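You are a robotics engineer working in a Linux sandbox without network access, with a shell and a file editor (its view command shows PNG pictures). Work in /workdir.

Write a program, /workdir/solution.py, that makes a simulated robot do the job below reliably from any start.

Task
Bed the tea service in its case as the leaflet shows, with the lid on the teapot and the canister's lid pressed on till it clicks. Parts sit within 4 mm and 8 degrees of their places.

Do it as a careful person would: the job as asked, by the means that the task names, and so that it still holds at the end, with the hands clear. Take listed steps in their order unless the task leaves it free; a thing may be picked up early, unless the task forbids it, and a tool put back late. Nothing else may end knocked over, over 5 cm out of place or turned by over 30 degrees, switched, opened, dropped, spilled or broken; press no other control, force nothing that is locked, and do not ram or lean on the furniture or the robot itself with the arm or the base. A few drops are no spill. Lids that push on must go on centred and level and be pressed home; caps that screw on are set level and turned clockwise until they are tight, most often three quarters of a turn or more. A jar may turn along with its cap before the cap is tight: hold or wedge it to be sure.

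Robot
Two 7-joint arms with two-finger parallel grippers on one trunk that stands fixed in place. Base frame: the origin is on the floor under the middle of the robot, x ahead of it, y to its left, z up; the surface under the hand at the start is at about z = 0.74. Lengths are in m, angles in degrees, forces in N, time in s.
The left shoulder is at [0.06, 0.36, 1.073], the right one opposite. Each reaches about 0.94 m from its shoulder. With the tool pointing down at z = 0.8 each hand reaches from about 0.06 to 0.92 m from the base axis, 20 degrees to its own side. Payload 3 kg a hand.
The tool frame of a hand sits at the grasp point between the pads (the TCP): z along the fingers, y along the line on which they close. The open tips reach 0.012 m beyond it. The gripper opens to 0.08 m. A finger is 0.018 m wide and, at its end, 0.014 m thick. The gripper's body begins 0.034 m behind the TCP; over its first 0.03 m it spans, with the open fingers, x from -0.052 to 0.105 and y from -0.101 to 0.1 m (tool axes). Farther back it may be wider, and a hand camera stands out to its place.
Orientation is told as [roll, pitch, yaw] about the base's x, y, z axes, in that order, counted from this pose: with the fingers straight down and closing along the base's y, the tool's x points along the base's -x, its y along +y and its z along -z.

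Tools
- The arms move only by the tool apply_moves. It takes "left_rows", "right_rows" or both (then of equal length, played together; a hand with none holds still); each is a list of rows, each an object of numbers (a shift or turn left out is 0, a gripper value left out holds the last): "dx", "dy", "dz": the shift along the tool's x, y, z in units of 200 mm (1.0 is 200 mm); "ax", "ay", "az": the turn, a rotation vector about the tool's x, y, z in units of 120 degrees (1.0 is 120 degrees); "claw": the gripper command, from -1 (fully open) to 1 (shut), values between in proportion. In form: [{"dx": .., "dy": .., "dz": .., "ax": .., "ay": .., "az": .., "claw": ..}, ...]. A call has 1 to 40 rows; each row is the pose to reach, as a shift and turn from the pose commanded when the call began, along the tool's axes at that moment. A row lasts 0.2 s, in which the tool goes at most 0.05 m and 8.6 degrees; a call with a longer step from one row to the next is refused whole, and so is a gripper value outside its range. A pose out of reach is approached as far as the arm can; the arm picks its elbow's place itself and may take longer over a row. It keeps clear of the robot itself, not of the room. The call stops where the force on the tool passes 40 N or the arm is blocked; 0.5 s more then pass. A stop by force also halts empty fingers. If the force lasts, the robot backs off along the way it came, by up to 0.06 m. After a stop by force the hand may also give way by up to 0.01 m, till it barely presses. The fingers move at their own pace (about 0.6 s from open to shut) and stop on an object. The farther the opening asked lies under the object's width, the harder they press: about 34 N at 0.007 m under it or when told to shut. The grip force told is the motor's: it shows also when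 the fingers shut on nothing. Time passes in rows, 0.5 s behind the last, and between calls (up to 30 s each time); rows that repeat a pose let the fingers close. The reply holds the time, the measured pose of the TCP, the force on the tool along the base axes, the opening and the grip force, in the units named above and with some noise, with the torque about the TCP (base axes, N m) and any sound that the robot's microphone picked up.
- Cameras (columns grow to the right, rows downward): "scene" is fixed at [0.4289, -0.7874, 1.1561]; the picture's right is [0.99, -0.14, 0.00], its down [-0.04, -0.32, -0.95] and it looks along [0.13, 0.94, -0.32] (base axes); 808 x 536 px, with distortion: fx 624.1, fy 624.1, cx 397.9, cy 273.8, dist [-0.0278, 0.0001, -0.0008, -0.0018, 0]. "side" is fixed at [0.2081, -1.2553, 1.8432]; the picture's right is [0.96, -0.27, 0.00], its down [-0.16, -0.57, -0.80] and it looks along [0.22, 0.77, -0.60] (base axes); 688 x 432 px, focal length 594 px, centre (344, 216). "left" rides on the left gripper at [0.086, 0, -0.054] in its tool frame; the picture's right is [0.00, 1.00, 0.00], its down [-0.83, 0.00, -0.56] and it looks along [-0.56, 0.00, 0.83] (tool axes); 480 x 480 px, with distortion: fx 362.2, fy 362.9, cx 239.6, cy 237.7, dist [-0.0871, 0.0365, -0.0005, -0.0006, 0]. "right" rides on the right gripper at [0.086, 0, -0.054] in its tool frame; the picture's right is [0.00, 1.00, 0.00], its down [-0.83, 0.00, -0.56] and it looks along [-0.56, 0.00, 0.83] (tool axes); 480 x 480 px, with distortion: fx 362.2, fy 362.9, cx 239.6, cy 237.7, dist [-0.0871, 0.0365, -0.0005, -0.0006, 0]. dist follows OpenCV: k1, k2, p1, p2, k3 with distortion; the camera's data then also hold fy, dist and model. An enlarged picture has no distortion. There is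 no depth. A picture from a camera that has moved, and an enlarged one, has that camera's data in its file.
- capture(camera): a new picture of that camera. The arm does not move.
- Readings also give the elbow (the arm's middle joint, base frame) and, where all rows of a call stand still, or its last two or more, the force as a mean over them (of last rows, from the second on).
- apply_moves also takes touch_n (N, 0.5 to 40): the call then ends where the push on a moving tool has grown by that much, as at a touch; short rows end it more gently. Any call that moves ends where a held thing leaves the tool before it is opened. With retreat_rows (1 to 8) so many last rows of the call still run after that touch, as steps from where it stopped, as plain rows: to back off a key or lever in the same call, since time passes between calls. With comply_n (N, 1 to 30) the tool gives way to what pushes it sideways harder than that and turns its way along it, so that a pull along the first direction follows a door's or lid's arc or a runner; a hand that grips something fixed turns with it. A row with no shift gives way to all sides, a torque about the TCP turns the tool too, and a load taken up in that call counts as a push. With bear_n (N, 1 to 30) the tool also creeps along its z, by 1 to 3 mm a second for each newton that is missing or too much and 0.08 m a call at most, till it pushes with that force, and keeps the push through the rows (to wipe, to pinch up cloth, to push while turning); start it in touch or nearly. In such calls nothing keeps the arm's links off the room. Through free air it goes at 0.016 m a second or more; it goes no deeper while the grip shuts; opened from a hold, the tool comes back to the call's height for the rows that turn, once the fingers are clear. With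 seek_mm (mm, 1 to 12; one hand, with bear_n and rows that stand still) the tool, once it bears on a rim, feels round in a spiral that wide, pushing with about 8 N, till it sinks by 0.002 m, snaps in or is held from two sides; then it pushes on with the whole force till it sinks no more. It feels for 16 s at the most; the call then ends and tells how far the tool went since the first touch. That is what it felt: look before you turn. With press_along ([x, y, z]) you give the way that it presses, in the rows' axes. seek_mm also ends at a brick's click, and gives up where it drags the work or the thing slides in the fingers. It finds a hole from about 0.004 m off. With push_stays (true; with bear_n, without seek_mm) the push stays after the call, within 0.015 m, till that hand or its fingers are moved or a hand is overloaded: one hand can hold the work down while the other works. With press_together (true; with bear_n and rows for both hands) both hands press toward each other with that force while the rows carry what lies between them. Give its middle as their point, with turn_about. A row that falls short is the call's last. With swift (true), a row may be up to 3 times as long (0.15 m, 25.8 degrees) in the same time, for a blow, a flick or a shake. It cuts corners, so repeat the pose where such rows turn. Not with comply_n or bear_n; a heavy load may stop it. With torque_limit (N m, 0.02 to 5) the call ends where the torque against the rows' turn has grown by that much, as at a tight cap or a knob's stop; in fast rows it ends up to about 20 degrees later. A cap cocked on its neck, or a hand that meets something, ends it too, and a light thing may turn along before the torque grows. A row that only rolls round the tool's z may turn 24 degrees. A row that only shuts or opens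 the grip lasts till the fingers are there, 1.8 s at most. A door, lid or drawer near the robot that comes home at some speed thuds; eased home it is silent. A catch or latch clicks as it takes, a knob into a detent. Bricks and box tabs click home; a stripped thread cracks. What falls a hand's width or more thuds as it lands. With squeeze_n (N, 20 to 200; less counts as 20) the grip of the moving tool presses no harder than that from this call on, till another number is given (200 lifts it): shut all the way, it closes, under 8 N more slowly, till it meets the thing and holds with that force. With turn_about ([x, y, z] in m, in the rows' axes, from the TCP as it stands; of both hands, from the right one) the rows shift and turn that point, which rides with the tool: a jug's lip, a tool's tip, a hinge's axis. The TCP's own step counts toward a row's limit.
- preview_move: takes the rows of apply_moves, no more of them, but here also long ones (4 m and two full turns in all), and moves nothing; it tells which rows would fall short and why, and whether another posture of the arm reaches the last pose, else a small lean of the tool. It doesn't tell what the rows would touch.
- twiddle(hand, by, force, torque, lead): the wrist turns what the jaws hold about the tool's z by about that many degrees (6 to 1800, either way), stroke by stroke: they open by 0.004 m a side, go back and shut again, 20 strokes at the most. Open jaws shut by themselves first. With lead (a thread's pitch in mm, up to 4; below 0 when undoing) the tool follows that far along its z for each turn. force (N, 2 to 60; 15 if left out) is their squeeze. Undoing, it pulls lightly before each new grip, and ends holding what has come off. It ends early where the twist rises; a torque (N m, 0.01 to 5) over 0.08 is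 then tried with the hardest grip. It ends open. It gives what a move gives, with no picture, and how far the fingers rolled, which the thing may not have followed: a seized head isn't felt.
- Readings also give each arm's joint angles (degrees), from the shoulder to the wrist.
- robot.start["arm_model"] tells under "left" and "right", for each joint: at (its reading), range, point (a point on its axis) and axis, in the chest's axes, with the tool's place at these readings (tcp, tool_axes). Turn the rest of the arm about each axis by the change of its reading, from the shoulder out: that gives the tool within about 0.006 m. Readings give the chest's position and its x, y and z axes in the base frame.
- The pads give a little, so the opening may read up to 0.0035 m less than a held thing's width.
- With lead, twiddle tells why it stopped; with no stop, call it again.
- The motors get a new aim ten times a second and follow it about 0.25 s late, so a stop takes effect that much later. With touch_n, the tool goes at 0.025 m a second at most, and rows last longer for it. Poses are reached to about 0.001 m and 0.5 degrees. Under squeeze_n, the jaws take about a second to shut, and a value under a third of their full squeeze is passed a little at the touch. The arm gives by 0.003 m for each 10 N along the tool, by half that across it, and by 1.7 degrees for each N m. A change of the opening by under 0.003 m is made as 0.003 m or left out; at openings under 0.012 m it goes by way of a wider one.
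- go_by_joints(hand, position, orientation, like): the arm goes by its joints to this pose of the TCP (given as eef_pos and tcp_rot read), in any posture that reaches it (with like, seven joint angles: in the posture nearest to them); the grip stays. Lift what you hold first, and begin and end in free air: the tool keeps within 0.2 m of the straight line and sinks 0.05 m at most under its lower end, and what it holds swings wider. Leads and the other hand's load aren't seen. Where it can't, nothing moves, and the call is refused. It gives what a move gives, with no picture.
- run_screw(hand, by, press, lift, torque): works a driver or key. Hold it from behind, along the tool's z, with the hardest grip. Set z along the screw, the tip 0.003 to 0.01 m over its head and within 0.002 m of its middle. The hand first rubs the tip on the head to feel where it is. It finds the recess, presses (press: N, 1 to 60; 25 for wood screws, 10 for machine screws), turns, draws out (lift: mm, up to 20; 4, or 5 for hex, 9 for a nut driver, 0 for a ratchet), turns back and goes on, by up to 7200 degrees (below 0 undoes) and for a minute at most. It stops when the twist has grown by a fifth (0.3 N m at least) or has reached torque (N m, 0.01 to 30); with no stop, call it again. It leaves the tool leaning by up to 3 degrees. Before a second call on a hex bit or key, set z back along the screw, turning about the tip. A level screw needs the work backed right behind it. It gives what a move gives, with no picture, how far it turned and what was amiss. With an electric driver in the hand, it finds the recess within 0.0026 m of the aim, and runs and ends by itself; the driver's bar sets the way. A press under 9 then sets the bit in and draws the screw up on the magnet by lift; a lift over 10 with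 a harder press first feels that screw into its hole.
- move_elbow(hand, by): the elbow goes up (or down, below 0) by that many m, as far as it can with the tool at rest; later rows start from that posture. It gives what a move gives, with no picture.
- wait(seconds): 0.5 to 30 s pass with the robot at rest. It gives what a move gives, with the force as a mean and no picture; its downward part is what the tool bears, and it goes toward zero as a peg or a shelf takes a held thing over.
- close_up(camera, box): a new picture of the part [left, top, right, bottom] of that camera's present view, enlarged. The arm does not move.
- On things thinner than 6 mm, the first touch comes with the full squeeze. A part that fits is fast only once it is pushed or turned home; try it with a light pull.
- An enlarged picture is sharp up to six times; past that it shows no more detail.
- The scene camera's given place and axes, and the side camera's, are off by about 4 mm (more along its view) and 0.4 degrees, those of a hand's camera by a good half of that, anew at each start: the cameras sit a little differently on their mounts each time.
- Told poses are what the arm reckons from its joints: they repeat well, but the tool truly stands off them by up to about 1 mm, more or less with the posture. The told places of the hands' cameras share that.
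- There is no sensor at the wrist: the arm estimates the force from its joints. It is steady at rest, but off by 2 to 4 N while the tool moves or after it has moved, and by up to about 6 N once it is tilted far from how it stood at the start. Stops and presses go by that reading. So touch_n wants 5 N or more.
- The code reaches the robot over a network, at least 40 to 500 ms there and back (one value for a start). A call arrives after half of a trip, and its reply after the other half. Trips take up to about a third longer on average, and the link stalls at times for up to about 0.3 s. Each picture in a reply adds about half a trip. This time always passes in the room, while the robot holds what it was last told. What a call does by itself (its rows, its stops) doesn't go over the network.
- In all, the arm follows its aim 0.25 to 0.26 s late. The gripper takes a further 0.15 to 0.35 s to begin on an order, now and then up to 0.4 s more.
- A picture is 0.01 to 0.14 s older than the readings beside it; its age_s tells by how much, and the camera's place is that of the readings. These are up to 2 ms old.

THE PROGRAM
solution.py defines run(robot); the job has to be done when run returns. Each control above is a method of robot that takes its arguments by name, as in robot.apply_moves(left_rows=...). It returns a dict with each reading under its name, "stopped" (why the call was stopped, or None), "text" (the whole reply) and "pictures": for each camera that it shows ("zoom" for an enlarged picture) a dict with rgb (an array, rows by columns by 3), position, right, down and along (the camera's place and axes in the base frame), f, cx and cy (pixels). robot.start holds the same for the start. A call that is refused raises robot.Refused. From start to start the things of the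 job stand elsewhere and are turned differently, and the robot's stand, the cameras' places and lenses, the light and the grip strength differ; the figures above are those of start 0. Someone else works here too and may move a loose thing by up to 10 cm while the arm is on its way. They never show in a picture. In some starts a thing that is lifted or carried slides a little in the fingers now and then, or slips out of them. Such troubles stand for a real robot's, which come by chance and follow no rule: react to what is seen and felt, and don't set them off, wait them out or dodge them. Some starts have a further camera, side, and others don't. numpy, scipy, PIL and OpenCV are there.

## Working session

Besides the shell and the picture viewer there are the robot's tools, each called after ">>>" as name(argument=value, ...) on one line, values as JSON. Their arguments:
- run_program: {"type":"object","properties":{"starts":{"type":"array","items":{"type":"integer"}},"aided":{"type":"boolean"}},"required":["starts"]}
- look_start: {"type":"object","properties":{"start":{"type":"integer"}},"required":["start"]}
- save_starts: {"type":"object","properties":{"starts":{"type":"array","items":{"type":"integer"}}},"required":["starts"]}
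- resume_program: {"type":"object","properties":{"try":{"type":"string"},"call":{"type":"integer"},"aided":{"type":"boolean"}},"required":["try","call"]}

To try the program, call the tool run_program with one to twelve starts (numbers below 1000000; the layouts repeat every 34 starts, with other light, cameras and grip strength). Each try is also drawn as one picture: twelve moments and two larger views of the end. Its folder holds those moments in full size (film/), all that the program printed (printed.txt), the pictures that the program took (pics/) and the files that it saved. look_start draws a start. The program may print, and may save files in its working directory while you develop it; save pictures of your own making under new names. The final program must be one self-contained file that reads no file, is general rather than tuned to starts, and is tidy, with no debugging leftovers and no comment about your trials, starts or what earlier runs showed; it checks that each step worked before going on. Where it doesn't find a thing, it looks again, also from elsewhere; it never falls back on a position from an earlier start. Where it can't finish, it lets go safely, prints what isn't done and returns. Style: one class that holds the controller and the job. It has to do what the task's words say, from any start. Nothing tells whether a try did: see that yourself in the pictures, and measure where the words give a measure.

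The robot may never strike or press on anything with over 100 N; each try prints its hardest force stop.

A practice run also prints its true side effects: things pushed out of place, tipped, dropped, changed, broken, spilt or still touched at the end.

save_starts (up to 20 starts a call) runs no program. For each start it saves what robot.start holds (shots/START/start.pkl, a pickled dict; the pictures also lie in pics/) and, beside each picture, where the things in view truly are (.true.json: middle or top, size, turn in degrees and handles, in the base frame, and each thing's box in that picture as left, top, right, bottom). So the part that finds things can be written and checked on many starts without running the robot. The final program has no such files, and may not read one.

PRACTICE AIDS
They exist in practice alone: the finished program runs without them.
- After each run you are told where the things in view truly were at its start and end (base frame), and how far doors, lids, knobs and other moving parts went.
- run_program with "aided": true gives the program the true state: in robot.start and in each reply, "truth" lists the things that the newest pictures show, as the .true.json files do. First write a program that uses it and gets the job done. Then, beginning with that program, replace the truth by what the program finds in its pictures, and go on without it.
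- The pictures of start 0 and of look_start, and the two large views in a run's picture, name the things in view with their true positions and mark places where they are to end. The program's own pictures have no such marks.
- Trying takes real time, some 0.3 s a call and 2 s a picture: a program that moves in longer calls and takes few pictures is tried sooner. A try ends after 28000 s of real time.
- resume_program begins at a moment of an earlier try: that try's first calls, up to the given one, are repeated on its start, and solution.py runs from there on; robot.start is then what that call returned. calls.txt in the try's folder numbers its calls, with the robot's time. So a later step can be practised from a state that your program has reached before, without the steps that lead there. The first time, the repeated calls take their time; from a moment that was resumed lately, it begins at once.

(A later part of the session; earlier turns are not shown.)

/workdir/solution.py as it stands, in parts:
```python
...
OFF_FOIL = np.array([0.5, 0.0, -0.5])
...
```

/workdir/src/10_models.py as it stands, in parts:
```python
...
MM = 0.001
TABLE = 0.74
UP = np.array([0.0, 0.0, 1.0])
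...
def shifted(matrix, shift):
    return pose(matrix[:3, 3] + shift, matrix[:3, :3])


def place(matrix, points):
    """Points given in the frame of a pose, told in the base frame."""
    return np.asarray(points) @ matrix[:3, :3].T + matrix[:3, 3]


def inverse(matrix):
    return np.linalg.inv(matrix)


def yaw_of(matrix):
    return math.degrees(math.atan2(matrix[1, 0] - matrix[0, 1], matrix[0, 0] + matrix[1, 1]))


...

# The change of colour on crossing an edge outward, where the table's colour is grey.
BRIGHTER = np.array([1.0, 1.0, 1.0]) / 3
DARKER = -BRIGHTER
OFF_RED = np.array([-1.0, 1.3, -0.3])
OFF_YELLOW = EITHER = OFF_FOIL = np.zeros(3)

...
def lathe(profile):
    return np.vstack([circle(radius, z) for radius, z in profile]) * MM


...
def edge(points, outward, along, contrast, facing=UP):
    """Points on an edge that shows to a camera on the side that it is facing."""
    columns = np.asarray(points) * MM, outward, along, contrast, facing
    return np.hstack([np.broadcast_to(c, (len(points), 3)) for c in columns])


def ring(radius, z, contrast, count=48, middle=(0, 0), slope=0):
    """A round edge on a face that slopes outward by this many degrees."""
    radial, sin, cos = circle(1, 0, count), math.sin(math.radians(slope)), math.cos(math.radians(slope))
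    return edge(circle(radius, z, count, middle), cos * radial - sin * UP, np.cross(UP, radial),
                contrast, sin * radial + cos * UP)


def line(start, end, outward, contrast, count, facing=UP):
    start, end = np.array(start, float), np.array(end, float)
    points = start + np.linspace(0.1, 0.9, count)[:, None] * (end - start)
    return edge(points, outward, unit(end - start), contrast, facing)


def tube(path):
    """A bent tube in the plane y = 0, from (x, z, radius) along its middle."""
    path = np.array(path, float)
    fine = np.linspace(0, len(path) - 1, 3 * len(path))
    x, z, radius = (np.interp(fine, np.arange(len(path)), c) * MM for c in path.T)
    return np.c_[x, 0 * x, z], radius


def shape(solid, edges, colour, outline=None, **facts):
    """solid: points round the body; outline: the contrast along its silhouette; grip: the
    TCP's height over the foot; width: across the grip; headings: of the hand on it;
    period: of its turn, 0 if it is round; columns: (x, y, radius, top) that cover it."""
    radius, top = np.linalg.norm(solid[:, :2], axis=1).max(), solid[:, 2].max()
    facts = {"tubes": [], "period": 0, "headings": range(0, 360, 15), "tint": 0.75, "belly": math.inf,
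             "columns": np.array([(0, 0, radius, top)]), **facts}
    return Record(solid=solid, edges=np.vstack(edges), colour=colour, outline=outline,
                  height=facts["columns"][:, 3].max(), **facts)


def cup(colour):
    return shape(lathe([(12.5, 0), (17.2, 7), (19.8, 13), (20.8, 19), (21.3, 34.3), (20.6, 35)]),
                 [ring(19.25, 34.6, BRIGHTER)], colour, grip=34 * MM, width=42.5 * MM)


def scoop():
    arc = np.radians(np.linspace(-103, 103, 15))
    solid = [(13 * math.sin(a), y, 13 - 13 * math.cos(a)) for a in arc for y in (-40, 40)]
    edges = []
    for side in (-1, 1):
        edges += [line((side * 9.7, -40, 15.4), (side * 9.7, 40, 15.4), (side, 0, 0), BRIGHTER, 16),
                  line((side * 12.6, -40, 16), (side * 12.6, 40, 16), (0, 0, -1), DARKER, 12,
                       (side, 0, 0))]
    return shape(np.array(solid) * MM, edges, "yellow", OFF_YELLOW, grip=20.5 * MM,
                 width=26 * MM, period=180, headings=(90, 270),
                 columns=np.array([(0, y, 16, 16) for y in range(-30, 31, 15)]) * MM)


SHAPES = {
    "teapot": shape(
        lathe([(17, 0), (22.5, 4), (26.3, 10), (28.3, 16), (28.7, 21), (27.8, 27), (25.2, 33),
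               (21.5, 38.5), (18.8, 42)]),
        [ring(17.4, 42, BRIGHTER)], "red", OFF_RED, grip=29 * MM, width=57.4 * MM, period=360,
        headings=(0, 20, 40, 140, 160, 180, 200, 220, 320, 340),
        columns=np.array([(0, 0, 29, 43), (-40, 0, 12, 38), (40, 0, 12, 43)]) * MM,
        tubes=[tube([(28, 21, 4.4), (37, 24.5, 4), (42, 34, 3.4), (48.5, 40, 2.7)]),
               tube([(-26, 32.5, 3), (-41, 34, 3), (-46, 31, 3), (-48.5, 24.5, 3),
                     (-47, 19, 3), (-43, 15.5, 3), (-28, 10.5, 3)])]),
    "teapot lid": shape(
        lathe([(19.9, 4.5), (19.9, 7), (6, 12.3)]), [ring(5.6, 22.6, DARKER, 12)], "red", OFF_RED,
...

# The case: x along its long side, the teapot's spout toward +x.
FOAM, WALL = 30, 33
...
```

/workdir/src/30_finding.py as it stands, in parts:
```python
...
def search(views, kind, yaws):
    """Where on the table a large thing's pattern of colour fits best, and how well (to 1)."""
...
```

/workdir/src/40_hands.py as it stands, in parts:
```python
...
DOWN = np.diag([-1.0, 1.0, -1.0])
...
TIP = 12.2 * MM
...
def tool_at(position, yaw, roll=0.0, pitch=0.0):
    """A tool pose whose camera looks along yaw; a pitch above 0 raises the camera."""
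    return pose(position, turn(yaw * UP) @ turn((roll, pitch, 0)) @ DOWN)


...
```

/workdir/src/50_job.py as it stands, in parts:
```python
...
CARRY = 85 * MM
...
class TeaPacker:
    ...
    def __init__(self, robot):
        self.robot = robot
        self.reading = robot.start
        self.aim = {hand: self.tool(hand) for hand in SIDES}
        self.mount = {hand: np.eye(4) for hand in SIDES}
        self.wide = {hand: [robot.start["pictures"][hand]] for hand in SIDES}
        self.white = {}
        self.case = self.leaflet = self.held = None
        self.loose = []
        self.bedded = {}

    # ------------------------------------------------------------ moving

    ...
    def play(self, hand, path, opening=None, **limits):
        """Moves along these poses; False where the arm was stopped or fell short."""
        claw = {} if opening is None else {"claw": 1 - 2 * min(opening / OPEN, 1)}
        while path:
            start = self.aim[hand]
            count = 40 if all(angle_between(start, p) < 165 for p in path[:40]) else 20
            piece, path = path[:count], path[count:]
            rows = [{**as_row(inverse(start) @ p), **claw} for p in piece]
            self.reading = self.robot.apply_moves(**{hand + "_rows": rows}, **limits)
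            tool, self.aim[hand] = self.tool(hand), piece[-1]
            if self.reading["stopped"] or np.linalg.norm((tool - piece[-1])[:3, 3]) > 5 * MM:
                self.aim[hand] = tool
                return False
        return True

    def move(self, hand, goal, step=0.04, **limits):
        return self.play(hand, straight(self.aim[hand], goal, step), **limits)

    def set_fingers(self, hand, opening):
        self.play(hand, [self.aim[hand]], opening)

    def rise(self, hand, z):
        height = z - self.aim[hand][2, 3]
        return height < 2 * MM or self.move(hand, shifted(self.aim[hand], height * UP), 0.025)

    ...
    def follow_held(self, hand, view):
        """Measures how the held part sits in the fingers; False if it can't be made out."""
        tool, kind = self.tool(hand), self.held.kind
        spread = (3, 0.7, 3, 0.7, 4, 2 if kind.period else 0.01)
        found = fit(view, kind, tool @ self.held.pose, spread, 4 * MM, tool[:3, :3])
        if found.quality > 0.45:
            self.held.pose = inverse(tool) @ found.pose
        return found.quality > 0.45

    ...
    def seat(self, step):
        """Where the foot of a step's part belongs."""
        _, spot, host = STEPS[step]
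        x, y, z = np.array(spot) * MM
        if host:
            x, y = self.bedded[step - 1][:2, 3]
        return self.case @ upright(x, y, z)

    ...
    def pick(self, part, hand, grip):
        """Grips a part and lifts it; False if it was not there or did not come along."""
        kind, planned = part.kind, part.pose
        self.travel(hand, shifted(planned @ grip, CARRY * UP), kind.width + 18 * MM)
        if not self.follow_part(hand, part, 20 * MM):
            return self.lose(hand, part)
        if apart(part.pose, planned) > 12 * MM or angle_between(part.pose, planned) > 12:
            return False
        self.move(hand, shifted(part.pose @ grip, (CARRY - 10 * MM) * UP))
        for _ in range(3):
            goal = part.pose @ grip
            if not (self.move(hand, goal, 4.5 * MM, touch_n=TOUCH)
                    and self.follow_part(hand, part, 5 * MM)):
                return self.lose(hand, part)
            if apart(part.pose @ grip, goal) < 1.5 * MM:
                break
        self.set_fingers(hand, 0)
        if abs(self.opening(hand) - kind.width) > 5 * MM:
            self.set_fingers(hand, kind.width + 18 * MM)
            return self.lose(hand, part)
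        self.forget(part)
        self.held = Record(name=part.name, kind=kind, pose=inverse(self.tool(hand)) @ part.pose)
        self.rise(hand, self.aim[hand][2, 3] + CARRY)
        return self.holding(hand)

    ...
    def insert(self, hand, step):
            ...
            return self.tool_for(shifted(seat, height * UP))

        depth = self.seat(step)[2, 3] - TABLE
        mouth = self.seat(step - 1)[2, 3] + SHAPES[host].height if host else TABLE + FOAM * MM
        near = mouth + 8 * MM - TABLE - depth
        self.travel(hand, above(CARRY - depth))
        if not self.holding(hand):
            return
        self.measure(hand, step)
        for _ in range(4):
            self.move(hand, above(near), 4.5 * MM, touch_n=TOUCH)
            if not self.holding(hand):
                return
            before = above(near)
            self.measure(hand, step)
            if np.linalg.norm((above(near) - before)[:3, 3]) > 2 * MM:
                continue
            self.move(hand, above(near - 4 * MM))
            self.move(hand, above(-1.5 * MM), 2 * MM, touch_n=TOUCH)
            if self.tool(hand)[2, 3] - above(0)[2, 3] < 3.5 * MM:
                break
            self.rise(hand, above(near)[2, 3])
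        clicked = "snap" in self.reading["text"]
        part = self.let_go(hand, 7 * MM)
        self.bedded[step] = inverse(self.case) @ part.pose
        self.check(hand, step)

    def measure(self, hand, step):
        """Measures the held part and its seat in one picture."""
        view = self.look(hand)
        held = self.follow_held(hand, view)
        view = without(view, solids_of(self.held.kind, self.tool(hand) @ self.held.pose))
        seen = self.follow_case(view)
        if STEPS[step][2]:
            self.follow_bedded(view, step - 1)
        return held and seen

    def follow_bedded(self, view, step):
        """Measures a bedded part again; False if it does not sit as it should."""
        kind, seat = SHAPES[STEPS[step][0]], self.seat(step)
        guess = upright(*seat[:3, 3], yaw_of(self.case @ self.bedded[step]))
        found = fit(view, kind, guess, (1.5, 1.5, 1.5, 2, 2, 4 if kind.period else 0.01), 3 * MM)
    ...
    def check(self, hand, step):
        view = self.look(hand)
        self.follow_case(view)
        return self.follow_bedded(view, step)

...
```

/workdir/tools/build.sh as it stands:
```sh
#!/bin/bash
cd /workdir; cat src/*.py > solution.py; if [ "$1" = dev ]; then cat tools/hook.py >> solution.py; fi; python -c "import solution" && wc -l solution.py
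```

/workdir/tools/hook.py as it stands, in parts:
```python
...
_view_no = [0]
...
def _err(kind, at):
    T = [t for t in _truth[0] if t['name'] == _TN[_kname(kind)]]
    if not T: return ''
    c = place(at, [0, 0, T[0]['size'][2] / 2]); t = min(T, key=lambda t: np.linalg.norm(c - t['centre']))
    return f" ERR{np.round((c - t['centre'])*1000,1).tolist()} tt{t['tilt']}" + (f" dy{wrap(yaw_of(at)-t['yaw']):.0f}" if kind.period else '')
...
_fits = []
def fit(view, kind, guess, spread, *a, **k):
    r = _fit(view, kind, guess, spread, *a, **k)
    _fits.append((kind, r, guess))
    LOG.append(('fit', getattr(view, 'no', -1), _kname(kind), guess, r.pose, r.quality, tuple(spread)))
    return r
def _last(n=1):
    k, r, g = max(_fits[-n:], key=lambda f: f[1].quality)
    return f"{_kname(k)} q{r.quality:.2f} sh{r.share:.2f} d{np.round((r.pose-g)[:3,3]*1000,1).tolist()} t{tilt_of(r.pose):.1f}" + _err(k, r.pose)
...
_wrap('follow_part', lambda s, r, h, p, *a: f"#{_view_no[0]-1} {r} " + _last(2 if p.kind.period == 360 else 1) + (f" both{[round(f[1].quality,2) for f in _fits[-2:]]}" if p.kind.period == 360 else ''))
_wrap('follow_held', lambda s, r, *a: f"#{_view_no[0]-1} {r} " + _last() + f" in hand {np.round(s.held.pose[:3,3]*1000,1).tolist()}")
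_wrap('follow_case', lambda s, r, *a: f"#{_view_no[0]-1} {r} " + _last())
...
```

View /workdir/view/m.png

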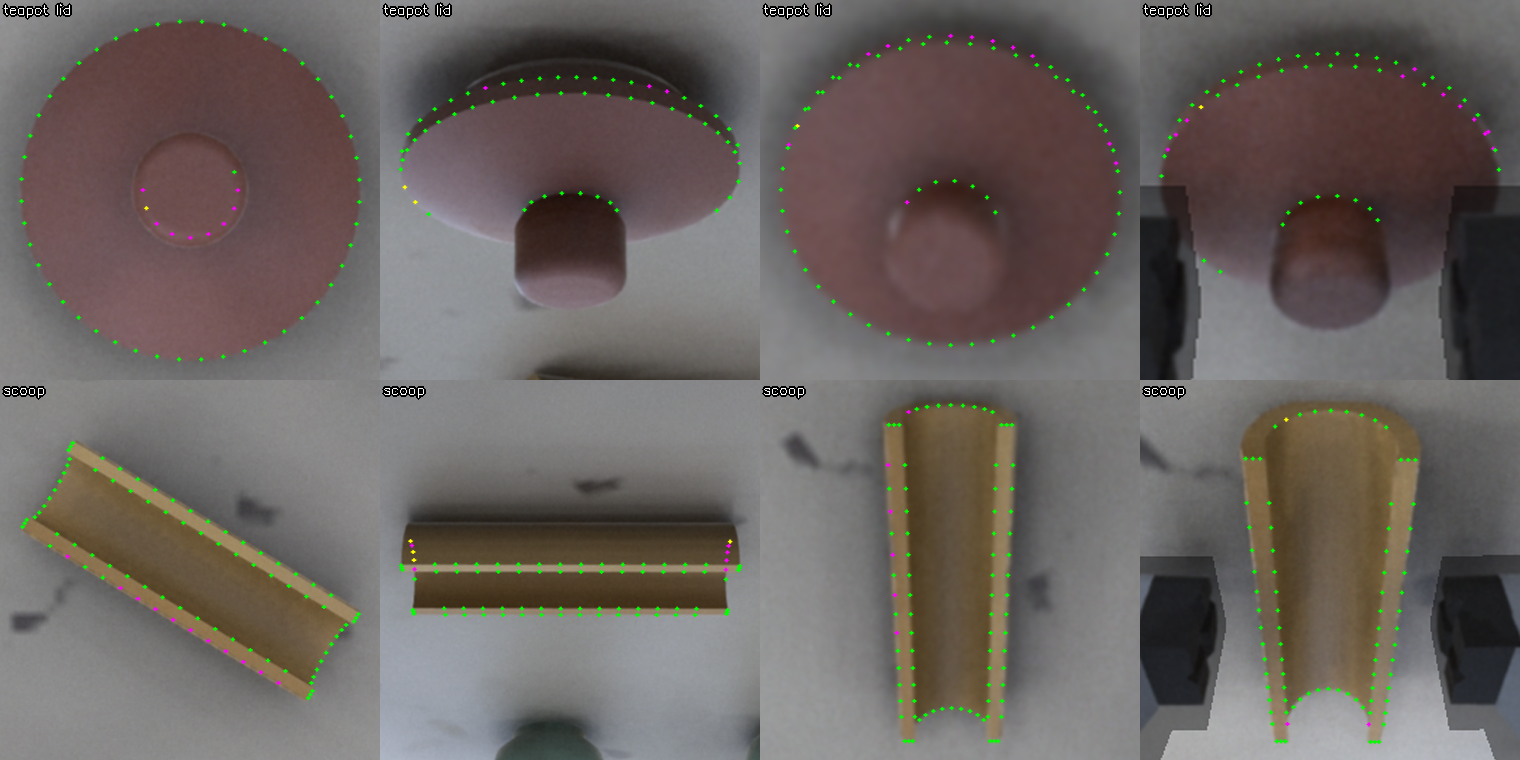

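```bash
cd /workdir; python - <<'E'
s=open('src/10_models.py').read()
s=s.replace('''# The change of colour on crossing an edge outward, where the table's colour is grey.''','''# The change of colour on crossing an edge outward, where the table's colour is grey.
# EITHER stands for any change.''')
s=s.replace('OFF_YELLOW = EITHER = OFF_FOIL = np.zeros(3)','EITHER = np.zeros(3)')
a=s.index('def shape(solid'); b=s.index('# The case: x along')
s=s[:a]+'''def shape(solid, edges, colour, outline=None, **facts):
    """What the program knows of a thing.

    solid: points round its body; colour and tint: its colour, and the share of it that has it;
    outline: the contrast along its silhouette, up to the height belly; grip: the TCP's height
    over its foot; width: across the grip; headings: those that the hand may have on it;
    period: of its turn, 0 if it is round; columns: (x, y, radius, top) that cover it.
    """
    radius, top = np.linalg.norm(solid[:, :2], axis=1).max(), solid[:, 2].max()
    facts = {"tubes": [], "period": 0, "headings": range(0, 360, 15), "tint": 0.75,
             "belly": math.inf, "columns": np.array([(0, 0, radius, top)]), **facts}
    return Record(solid=solid, edges=np.vstack(edges), colour=colour, outline=outline,
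                  height=top, **facts)


def teapot():
    body = lathe([(18, 0), (23.5, 4), (27.7, 10), (29, 16), (29.5, 21), (28.7, 27), (26.8, 33),
                  (23.2, 38.5), (18.8, 42.4)])
    spout = tube([(28, 21, 4.4), (37, 24.5, 4), (42, 34, 3.4), (48.5, 40, 2.7)])
    handle = tube([(-26, 32.5, 3), (-41, 34, 3), (-46, 31, 3), (-48.5, 24.5, 3), (-47, 19, 3),
                   (-43, 15.5, 3), (-28, 10.5, 3)])
    return shape(body, [ring(17.4, 42.4, BRIGHTER)], "red", OFF_RED, tubes=[spout, handle],
                 grip=29 * MM, width=57.4 * MM, period=360,
                 headings=(0, 20, 40, 140, 160, 180, 200, 220, 320, 340),
                 columns=np.array([(0, 0, 29, 43), (-40, 0, 12, 38), (40, 0, 12, 43)]) * MM)


def teapot_lid():
    edges = [ring(20, 8.4, DARKER, slope=80), ring(5.5, 13.3, EITHER, 16, slope=80),
             ring(5.8, 22.4, EITHER, 16)]
    return shape(lathe([(20, 6.3), (20, 8.4), (6.3, 22), (5, 23)]), edges, "red", EITHER,
                 belly=9.5 * MM, grip=25.5 * MM, width=12.6 * MM,
                 columns=np.array([(0, 0, 20, 12), (0, 0, 7, 23)]) * MM)


def pitcher():
    body = lathe([(17.4, 0), (22.5, 4), (24.7, 12), (25.2, 20), (25, 29), (23.5, 56.5)])
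    edges = [ring(22.2, 57.4, BRIGHTER, slope=50), ring(23.5, 56.5, EITHER)]
    return shape(body, edges, "green", EITHER, belly=30 * MM, grip=42 * MM, width=48.5 * MM)


def canister():
    body = lathe([(23.2, 0), (24.1, 1), (24.1, 42.2), (20.5, 50.5), (19, 52)])
    edges = [ring(20.5, 50.5, EITHER)] + [
        ring(24.1, z, side * OFF_RED, 24, slope=90)
        for z, side in ((39.1, 1), (37.7, -1), (6.9, 1), (5.1, -1))]
    return shape(body, edges, "red", OFF_RED, belly=42.3 * MM, tint=0.3, grip=42 * MM,
                 width=48 * MM)


def canister_lid():
    return shape(lathe([(23.9, 0), (23.9, 12), (23.1, 13)]), [ring(23.9, 12, DARKER, slope=80)],
                 "yellow", EITHER, grip=14.5 * MM, width=48.6 * MM)


def cup(colour):
    body = lathe([(12.9, 0), (18.5, 7), (20.4, 13), (21.2, 19), (21.5, 35.1)])
    return shape(body, [ring(19.2, 35.1, BRIGHTER), ring(21.5, 35.1, EITHER)], colour, EITHER,
                 belly=30 * MM, grip=34 * MM, width=42.5 * MM)


def scoop():
    arc = np.radians(np.linspace(-104, 104, 15))
    radial = np.c_[np.sin(arc), 0 * arc, -np.cos(arc)]
    body = np.vstack([(0, y, 13) + 13 * radial for y in (-40, 40)]) * MM
    edges = []
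    for side in (-1, 1):
        across, end, low = (side, 0, 0), (0, side, 0), radial[3:-3]
        edges += [line((side * x, -40, 16.3), (side * x, 40, 16.3), across, contrast, 14)
                  for x, contrast in ((9, BRIGHTER), (12.3, EITHER))]
        edges += [line((x - 1.25, side * 40, 16.3), (x + 1.25, side * 40, 16.3), end, EITHER, 3)
                  for x in (-10.7, 10.7)]
        edges += [edge((0, side * 40, 12.8) + 9.7 * low, end, np.cross(low, end), EITHER, -low)]
    return shape(body, edges, "yellow", grip=20.5 * MM, width=26 * MM, period=180,
                 headings=(90, 270),
                 columns=np.array([(0, y, 16, 16) for y in range(-30, 31, 15)]) * MM)


SHAPES = {"teapot": teapot(), "teapot lid": teapot_lid(), "pitcher": pitcher(),
          "canister": canister(), "canister lid": canister_lid(), "white cup": cup("white"),
          "green cup": cup("green"), "scoop": scoop()}

'''+s[b:]
open('src/10_models.py','w').write(s)

s=open('src/50_job.py').read()
s=s.replace('''        spread = (3, 0.7, 3, 0.7, 4, 2 if kind.period else 0.01)
        found = fit(view, kind, tool @ self.held.pose, spread, 4 * MM, tool[:3, :3])
''','''        guess, axes, yaw = tool @ self.held.pose, tool[:3, :3], 1 if kind.period else 0.01
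        found = fit(view, kind, guess, (1, 0.3, 0.3, 0.1, 0.1, yaw), 2 * MM, axes)
        slid = fit(view, kind, guess, (4, 0.5, 4, 0.5, 6, 3 * yaw), 6 * MM, axes)
        if slid.quality > found.quality + 0.12:
            found = slid
''')
s=s.replace('''        self.held = Record(name=part.name, kind=kind, pose=inverse(self.tool(hand)) @ part.pose)
''','''        inside = inverse(self.tool(hand)) @ part.pose
        off_middle = place(inside, (kind.grip - 7 * MM) * UP)[1]
        self.held = Record(name=part.name, kind=kind, pose=shifted(inside, (0, -off_middle, 0)))
''')
s=s.replace('''            tool, self.aim[hand] = self.tool(hand), piece[-1]
''','''            tool, self.aim[hand] = self.tool(hand), piece[-1]
            self.clicked |= "snap" in self.reading["text"]
''')
s=s.replace('''        self.bedded = {}
''','''        self.bedded = {}
        self.clicked = False
''',1)
s=s.replace('''        self.measure(hand, step)
        for _ in range(4):''','''        self.measure(hand, step)
        self.clicked = False
        for _ in range(4):''')
s=s.replace('''        clicked = "snap" in self.reading["text"]
''','')
s=s.replace('''        self.check(hand, step)

    def measure(''','''        self.check(hand, step)
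        if name == "canister lid" and not self.clicked:
            self.press_lid(hand, step)

    def press_lid(self, hand, step):
        """Presses the middle of the lid with the shut fingers until it clicks."""
        top = place(self.seat(step), (SHAPES["canister lid"].height + TIP) * UP)
        tool = tool_at(top, yaw_of(self.aim[hand][:3, :3] @ DOWN))
        self.set_fingers(hand, 0)
        for force in (18, 32):
            self.move(hand, shifted(tool, 6 * MM * UP))
            if not self.clicked:
                self.move(hand, shifted(tool, -12 * MM * UP), 1.2 * MM, touch_n=force)
        self.rise(hand, TABLE + CARRY + 30 * MM)

    def measure(''')
open('src/50_job.py','w').write(s)
s=open('tools/hook.py').read()
s=s.replace('''f"#{_view_no[0]-1} {r} " + _last() + f" in hand''','''f"#{_view_no[0]-1} {r} " + _last(1) + f" q0 {_fits[-2][1].quality:.2f}{_err(s.held.kind, s.tool(a[0]) @ s.held.pose)} in hand''')
open('tools/hook.py','w').write(s)
E
tools/build.sh dev
```

```text
1254 solution.py
```

>>> run_program(starts=[1,3,6,7], aided=true)

```text
start 1: the program ran to its end; ended at 341 s after 218 calls; force stops 0; side effects: none; picture: runs/010_start1/film.png
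truly, at the start (base frame, m): tea service case middle [0.505, 0.115, 0.756], turned -1.0 degrees; clay teapot middle [0.769, 0.171, 0.762], turned -94.0 degrees; clay teapot lid middle [0.773, -0.085, 0.751], turned -59.0 degrees; celadon pitcher middle [0.696, -0.275, 0.768], turned 142.0 degrees; tasting cup middle [0.526, 0.282, 0.758], turned 139.0 degrees; tasting cup middle [0.506, -0.041, 0.758], turned 112.0 degrees; tasting cup middle [0.306, -0.046, 0.758], turned 167.0 degrees; tasting cup middle [0.521, 0.372, 0.758], turned 85.0 degrees; sealed tea canister middle [0.605, -0.266, 0.766], turned -85.0 degrees; bamboo scoop middle [0.726, 0.063, 0.748], turned -91.0 degrees; tea canister lid middle [0.627, 0.373, 0.746], turned 66.0 degrees
truly, at the end (base frame, m): tea service case middle [0.507, 0.117, 0.756], turned -1.0 degrees; clay teapot middle [0.436, 0.159, 0.774], turned -1.0 degrees; clay teapot lid middle [0.437, 0.159, 0.8], turned 46.0 degrees; celadon pitcher middle [0.534, 0.157, 0.78], turned 141.0 degrees; tasting cup middle [0.563, 0.071, 0.77], turned -161.0 degrees; tasting cup middle [0.453, 0.074, 0.77], turned 171.0 degrees; tasting cup middle [0.509, 0.073, 0.77], turned -118.0 degrees; tasting cup middle [0.398, 0.075, 0.77], turned 83.0 degrees; sealed tea canister middle [0.609, 0.155, 0.778], turned -102.0 degrees; bamboo scoop middle [0.619, 0.074, 0.771], turned 179.0 degrees; tea canister lid middle [0.609, 0.155, 0.803], turned 61.0 degrees

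start 3: the program ran to its end; ended at 350 s after 216 calls; force stops 1, the hardest at 40 N; side effects: none; picture: runs/010_start3/film.png
truly, at the start (base frame, m): tea service case middle [0.44, -0.055, 0.756], turned -96.0 degrees; clay teapot middle [0.405, 0.274, 0.762], turned 156.0 degrees; clay teapot lid middle [0.58, -0.409, 0.751], turned 167.0 degrees; celadon pitcher middle [0.552, -0.31, 0.768], turned -5.0 degrees; tasting cup middle [0.688, 0.261, 0.758], turned -142.0 degrees; tasting cup middle [0.47, -0.348, 0.758], turned -165.0 degrees; tasting cup middle [0.662, -0.188, 0.758], turned 128.0 degrees; tasting cup middle [0.605, 0.377, 0.758], turned -165.0 degrees; sealed tea canister middle [0.632, 0.02, 0.766], turned -105.0 degrees; bamboo scoop middle [0.758, 0.075, 0.748], turned 72.0 degrees; tea canister lid middle [0.593, 0.269, 0.746], turned -152.0 degrees
truly, at the end (base frame, m): tea service case middle [0.44, -0.055, 0.756], turned -96.0 degrees; clay teapot middle [0.487, 0.014, 0.774], turned -97.0 degrees; clay teapot lid middle [0.487, 0.014, 0.8], turned -172.0 degrees; celadon pitcher middle [0.477, -0.084, 0.78], turned 33.0 degrees; tasting cup middle [0.389, -0.108, 0.77], turned -162.0 degrees; tasting cup middle [0.4, 0.002, 0.77], turned -161.0 degrees; tasting cup middle [0.394, -0.052, 0.77], turned -178.0 degrees; tasting cup middle [0.407, 0.057, 0.77], turned -171.0 degrees; sealed tea canister middle [0.468, -0.159, 0.778], turned -156.0 degrees; bamboo scoop middle [0.388, -0.162, 0.771], turned -96.0 degrees; tea canister lid middle [0.468, -0.159, 0.803], turned 157.0 degrees
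75 lose: missing []

start 6: the program ran to its end; ended at 450 s after 237 calls; force stops 0; side effects: none; picture: runs/010_start6/film.png
truly, at the start (base frame, m): tea service case middle [0.587, 0.017, 0.756], turned -174.0 degrees; clay teapot middle [0.573, 0.222, 0.762], turned -17.0 degrees; clay teapot lid middle [0.696, -0.136, 0.751], turned 45.0 degrees; celadon pitcher middle [0.899, -0.365, 0.768], turned -55.0 degrees; tasting cup middle [0.892, 0.14, 0.758], turned 120.0 degrees; tasting cup middle [0.798, -0.15, 0.758], turned -76.0 degrees; tasting cup middle [0.483, -0.269, 0.758], turned -33.0 degrees; tasting cup middle [0.761, 0.356, 0.758], turned -178.0 degrees; sealed tea canister middle [0.753, -0.315, 0.766], turned 74.0 degrees; bamboo scoop middle [0.797, 0.07, 0.748], turned -4.0 degrees; tea canister lid middle [0.778, 0.226, 0.746], turned -119.0 degrees
truly, at the end (base frame, m): tea service case middle [0.586, 0.017, 0.756], turned -173.0 degrees; clay teapot middle [0.664, -0.014, 0.774], turned -173.0 degrees; clay teapot lid middle [0.664, -0.015, 0.8], turned 6.0 degrees; celadon pitcher middle [0.566, -0.026, 0.78], turned -18.0 degrees; tasting cup middle [0.524, 0.055, 0.77], turned 127.0 degrees; tasting cup middle [0.579, 0.061, 0.77], turned -127.0 degrees; tasting cup middle [0.633, 0.068, 0.77], turned 64.0 degrees; tasting cup middle [0.689, 0.075, 0.77], turned 144.0 degrees; sealed tea canister middle [0.492, -0.034, 0.778], turned 54.0 degrees; bamboo scoop middle [0.47, 0.043, 0.771], turned 6.0 degrees; tea canister lid middle [0.492, -0.034, 0.803], turned 163.0 degrees
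329 lose: missing []

start 7: the program ran to its end; ended at 442 s after 226 calls; force stops 1, the hardest at 40 N; side effects: none; picture: runs/010_start7/film.png
truly, at the start (base frame, m): tea service case middle [0.568, 0.075, 0.756], turned -8.0 degrees; clay teapot middle [0.699, 0.405, 0.762], turned 163.0 degrees; clay teapot lid middle [0.822, -0.167, 0.751], turned 45.0 degrees; celadon pitcher middle [0.632, -0.22, 0.768], turned 176.0 degrees; tasting cup middle [0.611, 0.288, 0.758], turned 131.0 degrees; tasting cup middle [0.603, -0.09, 0.758], turned -18.0 degrees; tasting cup middle [0.777, -0.243, 0.758], turned 113.0 degrees; tasting cup middle [0.691, 0.269, 0.758], turned -60.0 degrees; sealed tea canister middle [0.924, -0.264, 0.766], turned 100.0 degrees; bamboo scoop middle [0.784, 0.165, 0.748], turned 87.0 degrees; tea canister lid middle [0.785, 0.248, 0.746], turned -156.0 degrees
truly, at the end (base frame, m): tea service case middle [0.565, 0.074, 0.756], turned -8.0 degrees; clay teapot middle [0.421, 0.681, 0.762], turned 27.0 degrees; clay teapot lid middle [0.496, 0.123, 0.763], turned 111.0 degrees; celadon pitcher middle [0.594, 0.11, 0.78], turned -102.0 degrees; tasting cup middle [0.452, 0.045, 0.77], turned 93.0 degrees; tasting cup middle [0.56, 0.029, 0.77], turned -87.0 degrees; tasting cup middle [0.505, 0.037, 0.77], turned -150.0 degrees; tasting cup middle [0.615, 0.022, 0.77], turned -9.0 degrees; sealed tea canister middle [0.669, 0.099, 0.778], turned -57.0 degrees; bamboo scoop middle [0.67, 0.019, 0.771], turned -8.0 degrees; tea canister lid middle [0.669, 0.099, 0.803], turned -134.0 degrees
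377 lose: missing []
```

```bash
cd /workdir; cat > tools/odd.py <<'E'
import re,sys,glob
for d in sorted(glob.glob(f'/workdir/runs/{int(sys.argv[1]):03d}_*')):
    if len(sys.argv)>2 and d.split('start')[1] not in sys.argv[2:]: continue
    print('##',d.split('/')[-1]); step=''
    for l in open(d+'/log.txt'):
        l=l.rstrip().replace('; the commanded pose now lies on the row\'s line, as far along as the tool got','').replace(': the force on the tool changed by as much as was asked','')
        if ' plan:' in l: step=re.search(r'step \d',l).group(0); 
        odd=any(k in l for k in('False ','lose','Error','Stopped','Trace','heard','None','NOTE')) and 'spot False' not in l and 'stopped in row' not in l
        m=re.findall(r'ERR(\[.*?\])',l)
        if m:
            e=eval(m[-1]); odd|=max(map(abs,e[:2]))>1.9 or abs(e[2])>1.9
        m=re.search(r'miss(\[.*?\])',l)
        if m: odd|=(abs(eval(m.group(1))[2])>3.5 or 'touch_n' not in l or 'left the' in l) and not re.search(r"touch_n': (18|32)",l)
        if 'heard: snap' in l and 'stopped: ' not in l and '40' not in l[-200:]: odd=False
        if odd: print(step[5:],'|',l[:250])
E
python tools/odd.py 10; sed -n 1,32p runs/010_start7/log.txt | cut -c1-330
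```

```text
## 010_start1
0 | 65 follow_part: #10 True teapot q0.76 sh1.00 d[0.5, 0.1, 0.0] t0.0 ERR[0.4, -2.3, -0.5] tt0 dy1 both[0.76, 0.66]
0 | 70 follow_part: #11 True teapot q0.71 sh0.85 d[-1.0, -1.2, 0.0] t0.0 ERR[-2.0, -4.9, -0.5] tt0 dy1 both[0.71, 0.51]
0 | 70 follow_part: #12 True teapot q0.70 sh0.96 d[-0.8, -2.1, 0.0] t0.0 ERR[-1.0, -3.4, -0.5] tt0 dy1 both[0.7, 0.54]
0 | 71 follow_part: #13 True teapot q0.69 sh0.94 d[-0.4, -0.3, 0.0] t0.0 ERR[-1.4, -3.7, -0.5] tt0 dy2 both[0.69, 0.51]
0 | 77 follow_held: #14 False teapot q0.45 sh0.74 d[0.0, 0.2, 1.4] t1.3 ERR[3.2, -1.5, 0.9] tt0 dy-1 q0 0.42 ERR[3.5, -2.0, -0.5] tt0 dy1 in hand [-1.3, -0.0, 29.1]
0 | 77 follow_case: #14 True case q0.86 sh0.24 d[1.5, -0.0, 0.1] t0.0 ERR[2.2, -0.2, 0.6] tt0 dy-0
0 | 80 follow_held: #15 True teapot q0.60 sh0.85 d[-0.5, 1.2, 0.5] t0.7 ERR[2.5, -1.7, 0.8] tt0 dy1 q0 0.47 ERR[2.5, -1.7, 0.8] tt0 dy1 in hand [-0.1, 0.5, 28.6]
0 | 80 follow_case: #15 True case q1.00 sh0.11 d[-0.2, 0.2, 0.0] t0.0 ERR[2.0, 0.0, 0.5] tt0 dy-0
1 | 108 follow_held: #19 False teapot lid q0.37 sh0.77 d[0.1, 0.1, -0.5] t0.9 ERR[-0.2, -0.6, -0.9] tt1 q0 0.37 ERR[-0.4, -0.6, -0.4] tt1 in hand [2.0, 0.1, 26.6]
1 | 110 follow_held: #20 False teapot lid q0.43 sh0.77 d[0.2, 0.1, -0.4] t0.3 ERR[0.6, 0.1, -0.8] tt0 q0 0.42 ERR[0.3, 0.0, -0.4] tt0 in hand [2.0, 0.1, 26.6]
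1 | 110 follow_case: #20 True case q1.00 sh0.19 d[0.5, 0.4, 0.0] t0.0 ERR[2.1, 1.4, 0.5] tt0 dy0
1 | 114 follow_case: #21 True case q1.00 sh0.23 d[-0.2, 0.1, 0.1] t0.0 ERR[2.0, 1.5, 0.6] tt0 dy0
3 | 147 follow_part: #28 True canister q0.95 sh1.00 d[-0.5, 0.2, 0.0] t0.0 ERR[2.3, 0.0, 0.0] tt0
3 | 148 follow_part: #29 True canister q0.94 sh1.00 d[0.9, 1.3, 0.0] t0.0 ERR[2.2, -0.3, 0.0] tt0
3 | 160 play: right ok=False miss[0.8, 1.9, 19.7] F[-0.3, 0.4, 0.0] w0.0467 {'touch_n': 7.0} stopped in row 7 (right hand)
4 | 193 play: left ok=False miss[-2.1, 0.1, 6.6] F[-0.3, 0.4, 2.2] w0.0473 {'touch_n': 7.0} stopped in row 6 (left hand)
4 | 194 follow_bedded: #38 False canister q0.44 sh0.56 d[0.7, 0.5, 0.4] t0.4 ERR[0.3, 0.4, 0.4] tt0
4 | 197 play: left ok=False miss[0.4, 0.0, 3.9] F[0.0, 0.9, 2.3] w0.0473 {'touch_n': 7.0} stopped in row 7 (left hand)
7 | 266 follow_part: #51 True green cup q0.79 sh1.00 d[-0.3, -0.5, 0.0] t0.0 ERR[2.2, -1.1, -0.5] tt0
7 | 272 follow_held: #52 False green cup q0.51 sh0.69 d[-0.1, 0.2, 1.1] t1.3 ERR[0.6, -0.4, 1.5] tt1 q0 0.43 ERR[0.9, -0.6, 0.4] tt1 in hand [-0.5, 0.2, 32.7]
7 | 275 follow_held: #53 False green cup q0.54 sh0.68 d[1.6, -0.3, 1.2] t2.0 ERR[1.8, -0.1, 1.0] tt1 q0 0.42 ERR[0.7, 0.0, -0.2] tt1 in hand [-0.5, 0.2, 32.7]
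9 | 327 follow_held: #63 False scoop q0.29 sh0.84 d[0.2, 1.3, 0.7] t1.3 ERR[-0.2, 0.3, -0.3] tt0 dy178 q0 0.24 ERR[-0.4, -1.1, -1.0] tt0 dy180 in hand [-0.0, -0.0, 21.8]
9 | 330 follow_case: #64 False case q0.00 sh0.00 d[0.0, 0.0, 0.0] t0.0 ERR[1.8, -0.4, 0.5] tt0 dy-0
9 | 335 follow_case: #65 False case q0.00 sh0.00 d[0.0, 0.0, 0.0] t0.0 ERR[1.8, -0.4, 0.5] tt0 dy-0
## 010_start3
0 | 72 follow_part: #11 False teapot q0.00 sh0.62 d[-0.0, -0.0, 0.0] t0.0 ERR[93.5, 42.4, -0.5] tt0 dy-6 both[0.0, 0.0]
0 | 75 lose: missing []
0 | 97 play: right ok=False miss[0.0, 0.7, 3.6] F[-0.2, 1.2, -0.6] w0.0573 {'touch_n': 7.0} stops so far: 1, the hardest at 40 N stopped in row 12 (right hand): the force on the tool passed its limit at 40 N (the readings are from after the stop); the co
3 | 171 play: left ok=False miss[0.5, -0.8, 19.2] F[-3.3, 1.9, 1.5] w0.0465 {'touch_n': 7.0} stops so far: 1, the hardest at 40 N stopped in row 6 (left hand)
6 | 240 play: left ok=False miss[-5.4, -1.0, 1.6] F[1.2, 2.2, 1.0] w0.0498 {} stops so far: 1, the hardest at 40 N
8 | 311 follow_held: #58 True white cup q0.84 sh0.67 d[-0.3, -0.2, -0.8] t0.4 ERR[-0.3, 1.8, -0.5] tt1 q0 0.73 ERR[-0.2, 2.5, 0.1] tt1 in hand [0.8, -0.1, 32.5]
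9 | 337 follow_case: #63 False case q0.00 sh0.00 d[0.0, 0.0, 0.0] t0.0 ERR[-0.6, 0.1, 0.5] tt0 dy-0
9 | 342 follow_case: #64 False case q0.00 sh0.00 d[0.0, 0.0, 0.0] t0.0 ERR[-0.6, 0.1, 0.5] tt0 dy-0
## 010_start6
0 | 74 follow_part: #11 True teapot q0.66 sh0.94 d[1.3, -1.4, 0.0] t0.0 ERR[2.3, -0.5, -0.5] tt0 dy-0 both[0.66, 0.57]
0 | 83 follow_held: #12 True teapot q0.53 sh0.74 d[-1.1, -0.5, 1.4] t1.9 ERR[-2.2, -1.7, 1.2] tt0 dy-0 q0 0.66 ERR[-2.3, -1.7, -0.1] tt0 dy-0 in hand [-1.5, -0.2, 29.1]
0 | 94 follow_bedded: #14 True teapot q0.71 sh1.00 d[0.0, -0.6, -0.7] t1.1 ERR[-2.3, -1.4, -1.2] tt0 dy-0
1 | 127 follow_case: #19 True case q1.00 sh0.30 d[-0.0, -0.1, 0.0] t0.0 ERR[-2.0, -1.1, 0.5] tt0 dy-0
2 | 164 follow_case: #25 True case q1.00 sh0.43 d[0.0, 0.1, 0.0] t0.0 ERR[-2.0, -1.0, 0.5] tt0 dy-0
2 | 167 follow_case: #26 True case q1.00 sh0.26 d[-0.1, 0.1, 0.1] t0.0 ERR[-2.1, -0.9, 0.6] tt0 dy-0
4 | 230 follow_case: #36 True case q1.00 sh0.14 d[-0.2, -0.2, 0.0] t0.0 ERR[-2.0, -0.5, 0.5] tt0 dy-0
5 | 261 follow_case: #40 True case q1.00 sh0.30 d[-0.0, -0.2, 0.0] t0.0 ERR[-2.0, -0.6, 0.5] tt0 dy-0
7 | 325 play: right ok=False miss[-2.9, 1.7, -2.0] F[1.1, -0.7, 0.1] w0.0158 {} stopped in row 4 (right hand): the held thing left the tool; the commanded pose is now the measured one
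7 | 329 lose: missing []
9 | 437 follow_case: #67 False case q0.00 sh0.00 d[0.0, 0.0, 0.0] t0.0 ERR[-1.6, -0.7, 0.5] tt0 dy-0
9 | 443 follow_case: #68 False case q0.00 sh0.00 d[0.0, 0.0, 0.0] t0.0 ERR[0.4, -0.7, 0.5] tt0 dy-0
## 010_start7
0 | 92 play: left ok=False miss[-0.1, -0.1, 3.7] F[2.3, 1.4, -0.4] w0.0574 {'touch_n': 7.0} stopped in row 12 (left hand)
0 | 92 play: left ok=False miss[0.1, -0.1, 0.1] F[2.2, -1.5, -3.9] w0.0674 {} stops so far: 1, the hardest at 40 N stopped in row 1 (left hand): the force on the tool passed its limit at 40 N (the readings are from after the stop); the commanded pose is 
0 | 94 follow_bedded: #15 False teapot q0.09 sh1.00 d[-0.1, 0.5, -0.0] t0.2 ERR[1.8, 0.2, -71.5] tt0 dy-1
1 | 121 follow_bedded: #18 False teapot q0.16 sh0.67 d[0.4, 0.3, -0.1] t0.2 ERR[133.7, -516.1, -247.6] tt1 dy-146
1 | 124 follow_bedded: #19 False teapot q0.13 sh0.53 d[-0.0, 0.1, 0.0] t0.1 ERR[133.2, -516.2, -247.5] tt1 dy-146
1 | 130 follow_bedded: #20 False teapot lid q0.29 sh1.00 d[-0.4, 0.5, 0.3] t0.4 ERR[3.7, 0.0, 38.3] tt0
2 | 160 follow_case: #25 True case q1.00 sh0.45 d[-1.3, -0.4, -0.0] t0.0 ERR[2.1, -0.2, 0.5] tt0 dy-0
3 | 205 follow_held: #32 True canister q0.94 sh0.78 d[-1.6, 0.1, 0.8] t0.2 ERR[1.3, -1.1, 1.3] tt0 q0 0.83 ERR[2.1, -1.2, 0.5] tt0 in hand [0.8, 0.0, 39.8]
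3 | 205 follow_case: #32 True case q1.00 sh0.30 d[0.3, 0.7, -0.0] t0.0 ERR[2.5, 0.4, 0.5] tt0 dy-0
3 | 208 follow_case: #33 True case q1.00 sh0.17 d[0.2, -0.0, 0.0] t0.0 ERR[2.7, 0.4, 0.5] tt0 dy-0
3 | 216 follow_case: #34 True case q1.00 sh0.22 d[-1.5, -0.1, -0.0] t0.0 ERR[2.1, 0.3, 0.5] tt0 dy-0
3 | 216 follow_bedded: #34 True canister q0.64 sh1.00 d[-0.9, 0.1, -0.2] t0.3 ERR[2.0, -1.4, -0.2] tt0
4 | 230 play: left ok=True miss[-0.6, -0.1, -0.9] F[-0.2, -1.6, -1.3] w0.0673 {} heard: thud stops so far: 1, the hardest at 40 N
4 | 242 follow_case: #37 True case q1.00 sh0.18 d[0.1, 0.3, -0.0] t0.0 ERR[2.2, 0.7, 0.5] tt0 dy-0
4 | 242 follow_bedded: #37 True canister q0.65 sh0.79 d[-0.8, 0.3, 0.0] t0.3 ERR[2.0, -0.5, 0.0] tt0
4 | 251 follow_case: #39 True case q1.00 sh0.17 d[0.2, -0.4, 0.0] t0.0 ERR[2.1, 0.3, 0.5] tt0 dy-0
5 | 280 follow_case: #43 True case q1.00 sh0.20 d[0.1, 0.0, 0.1] t0.0 ERR[2.1, 0.2, 0.6] tt0 dy0
5 | 289 follow_case: #44 True case q1.00 sh0.20 d[-0.0, 0.1, -0.0] t0.0 ERR[2.1, 0.3, 0.5] tt0 dy0
6 | 314 follow_case: #47 True case q1.00 sh0.28 d[0.3, -1.4, -0.0] t0.0 ERR[2.4, -1.1, 0.5] tt0 dy-0
6 | 317 follow_case: #48 True case q1.00 sh0.20 d[-0.0, 0.4, 0.0] t0.0 ERR[2.3, -0.7, 0.5] tt0 dy-0
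6 | 325 follow_case: #49 True case q1.00 sh0.15 d[-0.7, -0.4, -0.0] t0.0 ERR[2.7, -1.1, 0.5] tt0 dy-0
7 | 342 follow_case: #52 True case q1.00 sh0.15 d[0.4, 0.7, -0.0] t0.0 ERR[3.0, -0.4, 0.5] tt0 dy-0
7 | 345 follow_case: #53 True case q1.00 sh0.14 d[0.3, -0.2, 0.1] t0.0 ERR[3.4, -0.6, 0.6] tt0 dy-0
7 | 354 follow_case: #54 True case q1.00 sh0.23 d[-0.1, -0.0, 0.0] t0.0 ERR[3.2, -0.6, 0.5] tt0 dy-0
8 | 371 follow_part: #56 False white cup q0.00 sh0.96 d[-0.0, 0.1, 0.0] t0.0 ERR[-89.9, 35.4, -0.5] tt0
8 | 377 lose: missing []
8 | 393 follow_case: #60 True case q1.00 sh0.26 d[-0.8, 1.1, -0.0] t0.0 ERR[2.4, 0.4, 0.5] tt0 dy-0
8 | 397 follow_case: #61 True case q1.00 sh0.14 d[0.1, 0.0, 0.0] t0.0 ERR[2.6, 0.4, 0.5] tt0 dy-0
9 | 425 follow_case: #66 False case q0.00 sh0.00 d[0.0, 0.0, 0.0] t0.0 ERR[1.3, 0.4, 0.5] tt0 dy-0
9 | 434 follow_case: #67 False case q0.00 sh0.00 d[0.0, 0.0, 0.0] t0.0 ERR[1.3, 0.4, 0.5] tt0 dy-0
20 take_stock: True views4 case [570.0, 74.0, 740.0] y-9.0 t0.0 leaflet [974.0, 42.0, 740.0] y-90.0 t0.0 white cup:1.00 canister lid:0.97 white cup:0.93 teapot:0.90 green cup:0.89 scoop:0.86 teapot lid:0.77 canister:0.73 green cup:0.62 pitcher:0.56 missing []
37 calibrate: right [1.6, 1.8, -0.1] [-0.04, 0.05, 0.04] case [570.1, 73.9, 740.0] y-8.5 t0.0 q[1.0, 1.0, 1.0]
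61 calibrate: left [0.7, -1.6, 0.6] [0.05, -0.07, -0.12] case [569.6, 75.0, 740.0] y-8.0 t0.0 q[1.0, 1.0, 1.0]
61 plan: == step 0 teapot at [700.7, 406.2, 740.0] y162.8 t0.0 -> left cost 0.8 polar [0.64, 4.13, 0.77, 63.67, 0.0, 0.0] spot False
64 follow_part: #10 True teapot q0.77 sh1.00 d[-0.7, 0.2, 0.0] t0.0 ERR[-0.3, 0.9, -0.5] tt0 dy-0 both[0.77, 0.63]
70 follow_part: #11 True teapot q0.68 sh0.77 d[-0.3, -0.0, 0.0] t0.0 ERR[1.3, 1.6, -0.5] tt0 dy-0 both[0.68, 0.48]
72 follow_part: #12 True teapot q0.68 sh0.80 d[-0.2, -0.1, 0.0] t0.0 ERR[1.1, 1.6, -0.5] tt0 dy-0 both[0.68, 0.49]
83 follow_held: #13 True teapot q0.65 sh0.72 d[2.4, 1.1, 0.7] t0.5 ERR[1.0, -0.3, 0.2] tt0 dy0 q0 0.45 ERR[1.0, -0.3, 0.2] tt0 dy0 in hand [2.9, 0.3, 28.0]
83 follow_case: #13 True case q1.00 sh0.24 d[0.0, -0.6, 0.0] t0.0 ERR[1.6, -0.5, 0.5] tt0 dy-0
86 follow_held: #14 True teapot q0.73 sh0.71 d[0.1, 0.1, -0.1] t0.2 ERR[1.6, -0.7, 0.1] tt1 dy-0 q0 0.74 ERR[1.6, -0.7, 0.1] tt1 dy-0 in hand [3.0, 0.3, 28.1]
86 follow_case: #14 True case q1.00 sh0.11 d[-0.2, 0.1, 0.0] t0.0 ERR[1.5, -0.4, 0.5] tt0 dy-0
92 play: left ok=False miss[-0.1, -0.1, 3.7] F[2.3, 1.4, -0.4] w0.0574 {'touch_n': 7.0} stopped in row 12 (left hand): the force on the tool changed by as much as was asked; the commanded pose now lies on the row's line, as far along as the tool got
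92 play: left ok=False miss[0.1, -0.1, 0.1] F[2.2, -1.5, -3.9] w0.0674 {} stops so far: 1, the hardest at 40 N stopped in row 1 (left hand): the force on the tool passed its limit at 40 N (the readings are from after the stop); the commanded pose is now the measured one
94 follow_case: #15 True case q0.59 sh0.32 d[0.1, 0.2, 0.0] t0.0 ERR[1.6, -0.3, 0.5] tt0 dy-0
94 follow_bedded: #15 False teapot q0.09 sh1.00 d[-0.1, 0.5, -0.0] t0.2 ERR[1.8, 0.2, -71.5] tt0 dy-1
94 plan: == step 1 teapot lid at [819.7, -173.3, 740.0] y-0.0 t0.0 -> right cost 1.4 polar [0.78, 13.81, 0.77, 31.19, 0.0, 0.0] spot False
107 follow_part: #16 True teapot lid q0.80 sh1.00 d[-0.9, -0.8, 0.0] t0.0 ERR[0.6, -1.6, 0.5] tt0
114 follow_part: #17 True teapot lid q0.82 sh0.83 d[1.3, 0.4, 0.0] t0.0 ERR[0.6, -1.1, 0.5] tt0
121 follow_held: #18 True teapot lid q0.77 sh0.71 d[0.9, -0.0, 0.5] t0.6 ERR[1.5, -0.9, -0.0] tt0 q0 0.70 ERR[1.0, -1.0, -0.5] tt0 in hand [1.1, -0.1, 25.6]
121 follow_case: #18 True case q1.00 sh0.27 d[0.0, -1.4, 0.0] t0.0 ERR[1.7, -1.7, 0.5] tt0 dy-0
121 follow_bedded: #18 False teapot q0.16 sh0.67 d[0.4, 0.3, -0.1] t0.2 ERR[133.7, -516.1, -247.6] tt1 dy-146
124 follow_held: #19 True teapot lid q0.74 sh0.69 d[-0.1, 0.2, -0.0] t1.4 ERR[0.8, -0.6, -0.3] tt0 q0 0.77 ERR[0.9, -0.7, -0.2] tt0 in hand [1.3, -0.2, 25.6]
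124 follow_case: #19 True case q1.00 sh0.20 d[-0.1, -0.0, -0.0] t0.0 ERR[1.5, -1.7, 0.5] tt0 dy-0
124 follow_bedded: #19 False teapot q0.13 sh0.53 d[-0.0, 0.1, 0.0] t0.1 ERR[133.2, -516.2, -247.5] tt1 dy-146
130 follow_case: #20 True case q1.00 sh0.27 d[-0.1, -0.1, -0.0] t0.0 ERR[1.4, -1.8, 0.5] tt0 dy-0
130 follow_bedded: #20 False teapot lid q0.29 sh1.00 d[-0.4, 0.5, 0.3] t0.4 ERR[3.7, 0.0, 38.3] tt0
130 plan: == step 2 pitcher at [629.6, -224.1, 740.0] y0.0 t0.0 -> right cost 0.6 polar [0.59, 13.42, 0.78, 1.58, 0.0, 0.0] spot False
135 follow_part: #21 True pitcher q0.74 sh1.00 d[-1.5, -0.3, 0.0] t0.0 ERR[1.0, -0.9, 0.0] tt0
141 follow_part: #22 True pitcher q0.77 sh0.88 d[-1.0, -1.5, 0.0] t0.0 ERR[0.9, -0.9, 0.0] tt0
148 follow_held: #23 True pitcher q0.85 sh0.66 d[0.1, 0.4, -0.6] t0.6 ERR[0.4, -0.5, -0.6] tt0 q0 0.61 ERR[0.4, -0.5, -0.6] tt0 in hand [-1.2, -0.5, 41.3]
148 follow_case: #23 True case q1.00 sh0.53 d[0.2, 1.0, 0.0] t0.0 ERR[1.6, -0.8, 0.5] tt0 dy-0
152 follow_held: #24 True pitcher q0.90 sh0.67 d[0.3, -0.2, 0.2] t0.2 ERR[0.5, -0.1, -0.2] tt0 q0 0.90 ERR[0.1, 0.1, -0.3] tt0 in hand [-1.5, -0.5, 41.2]
```

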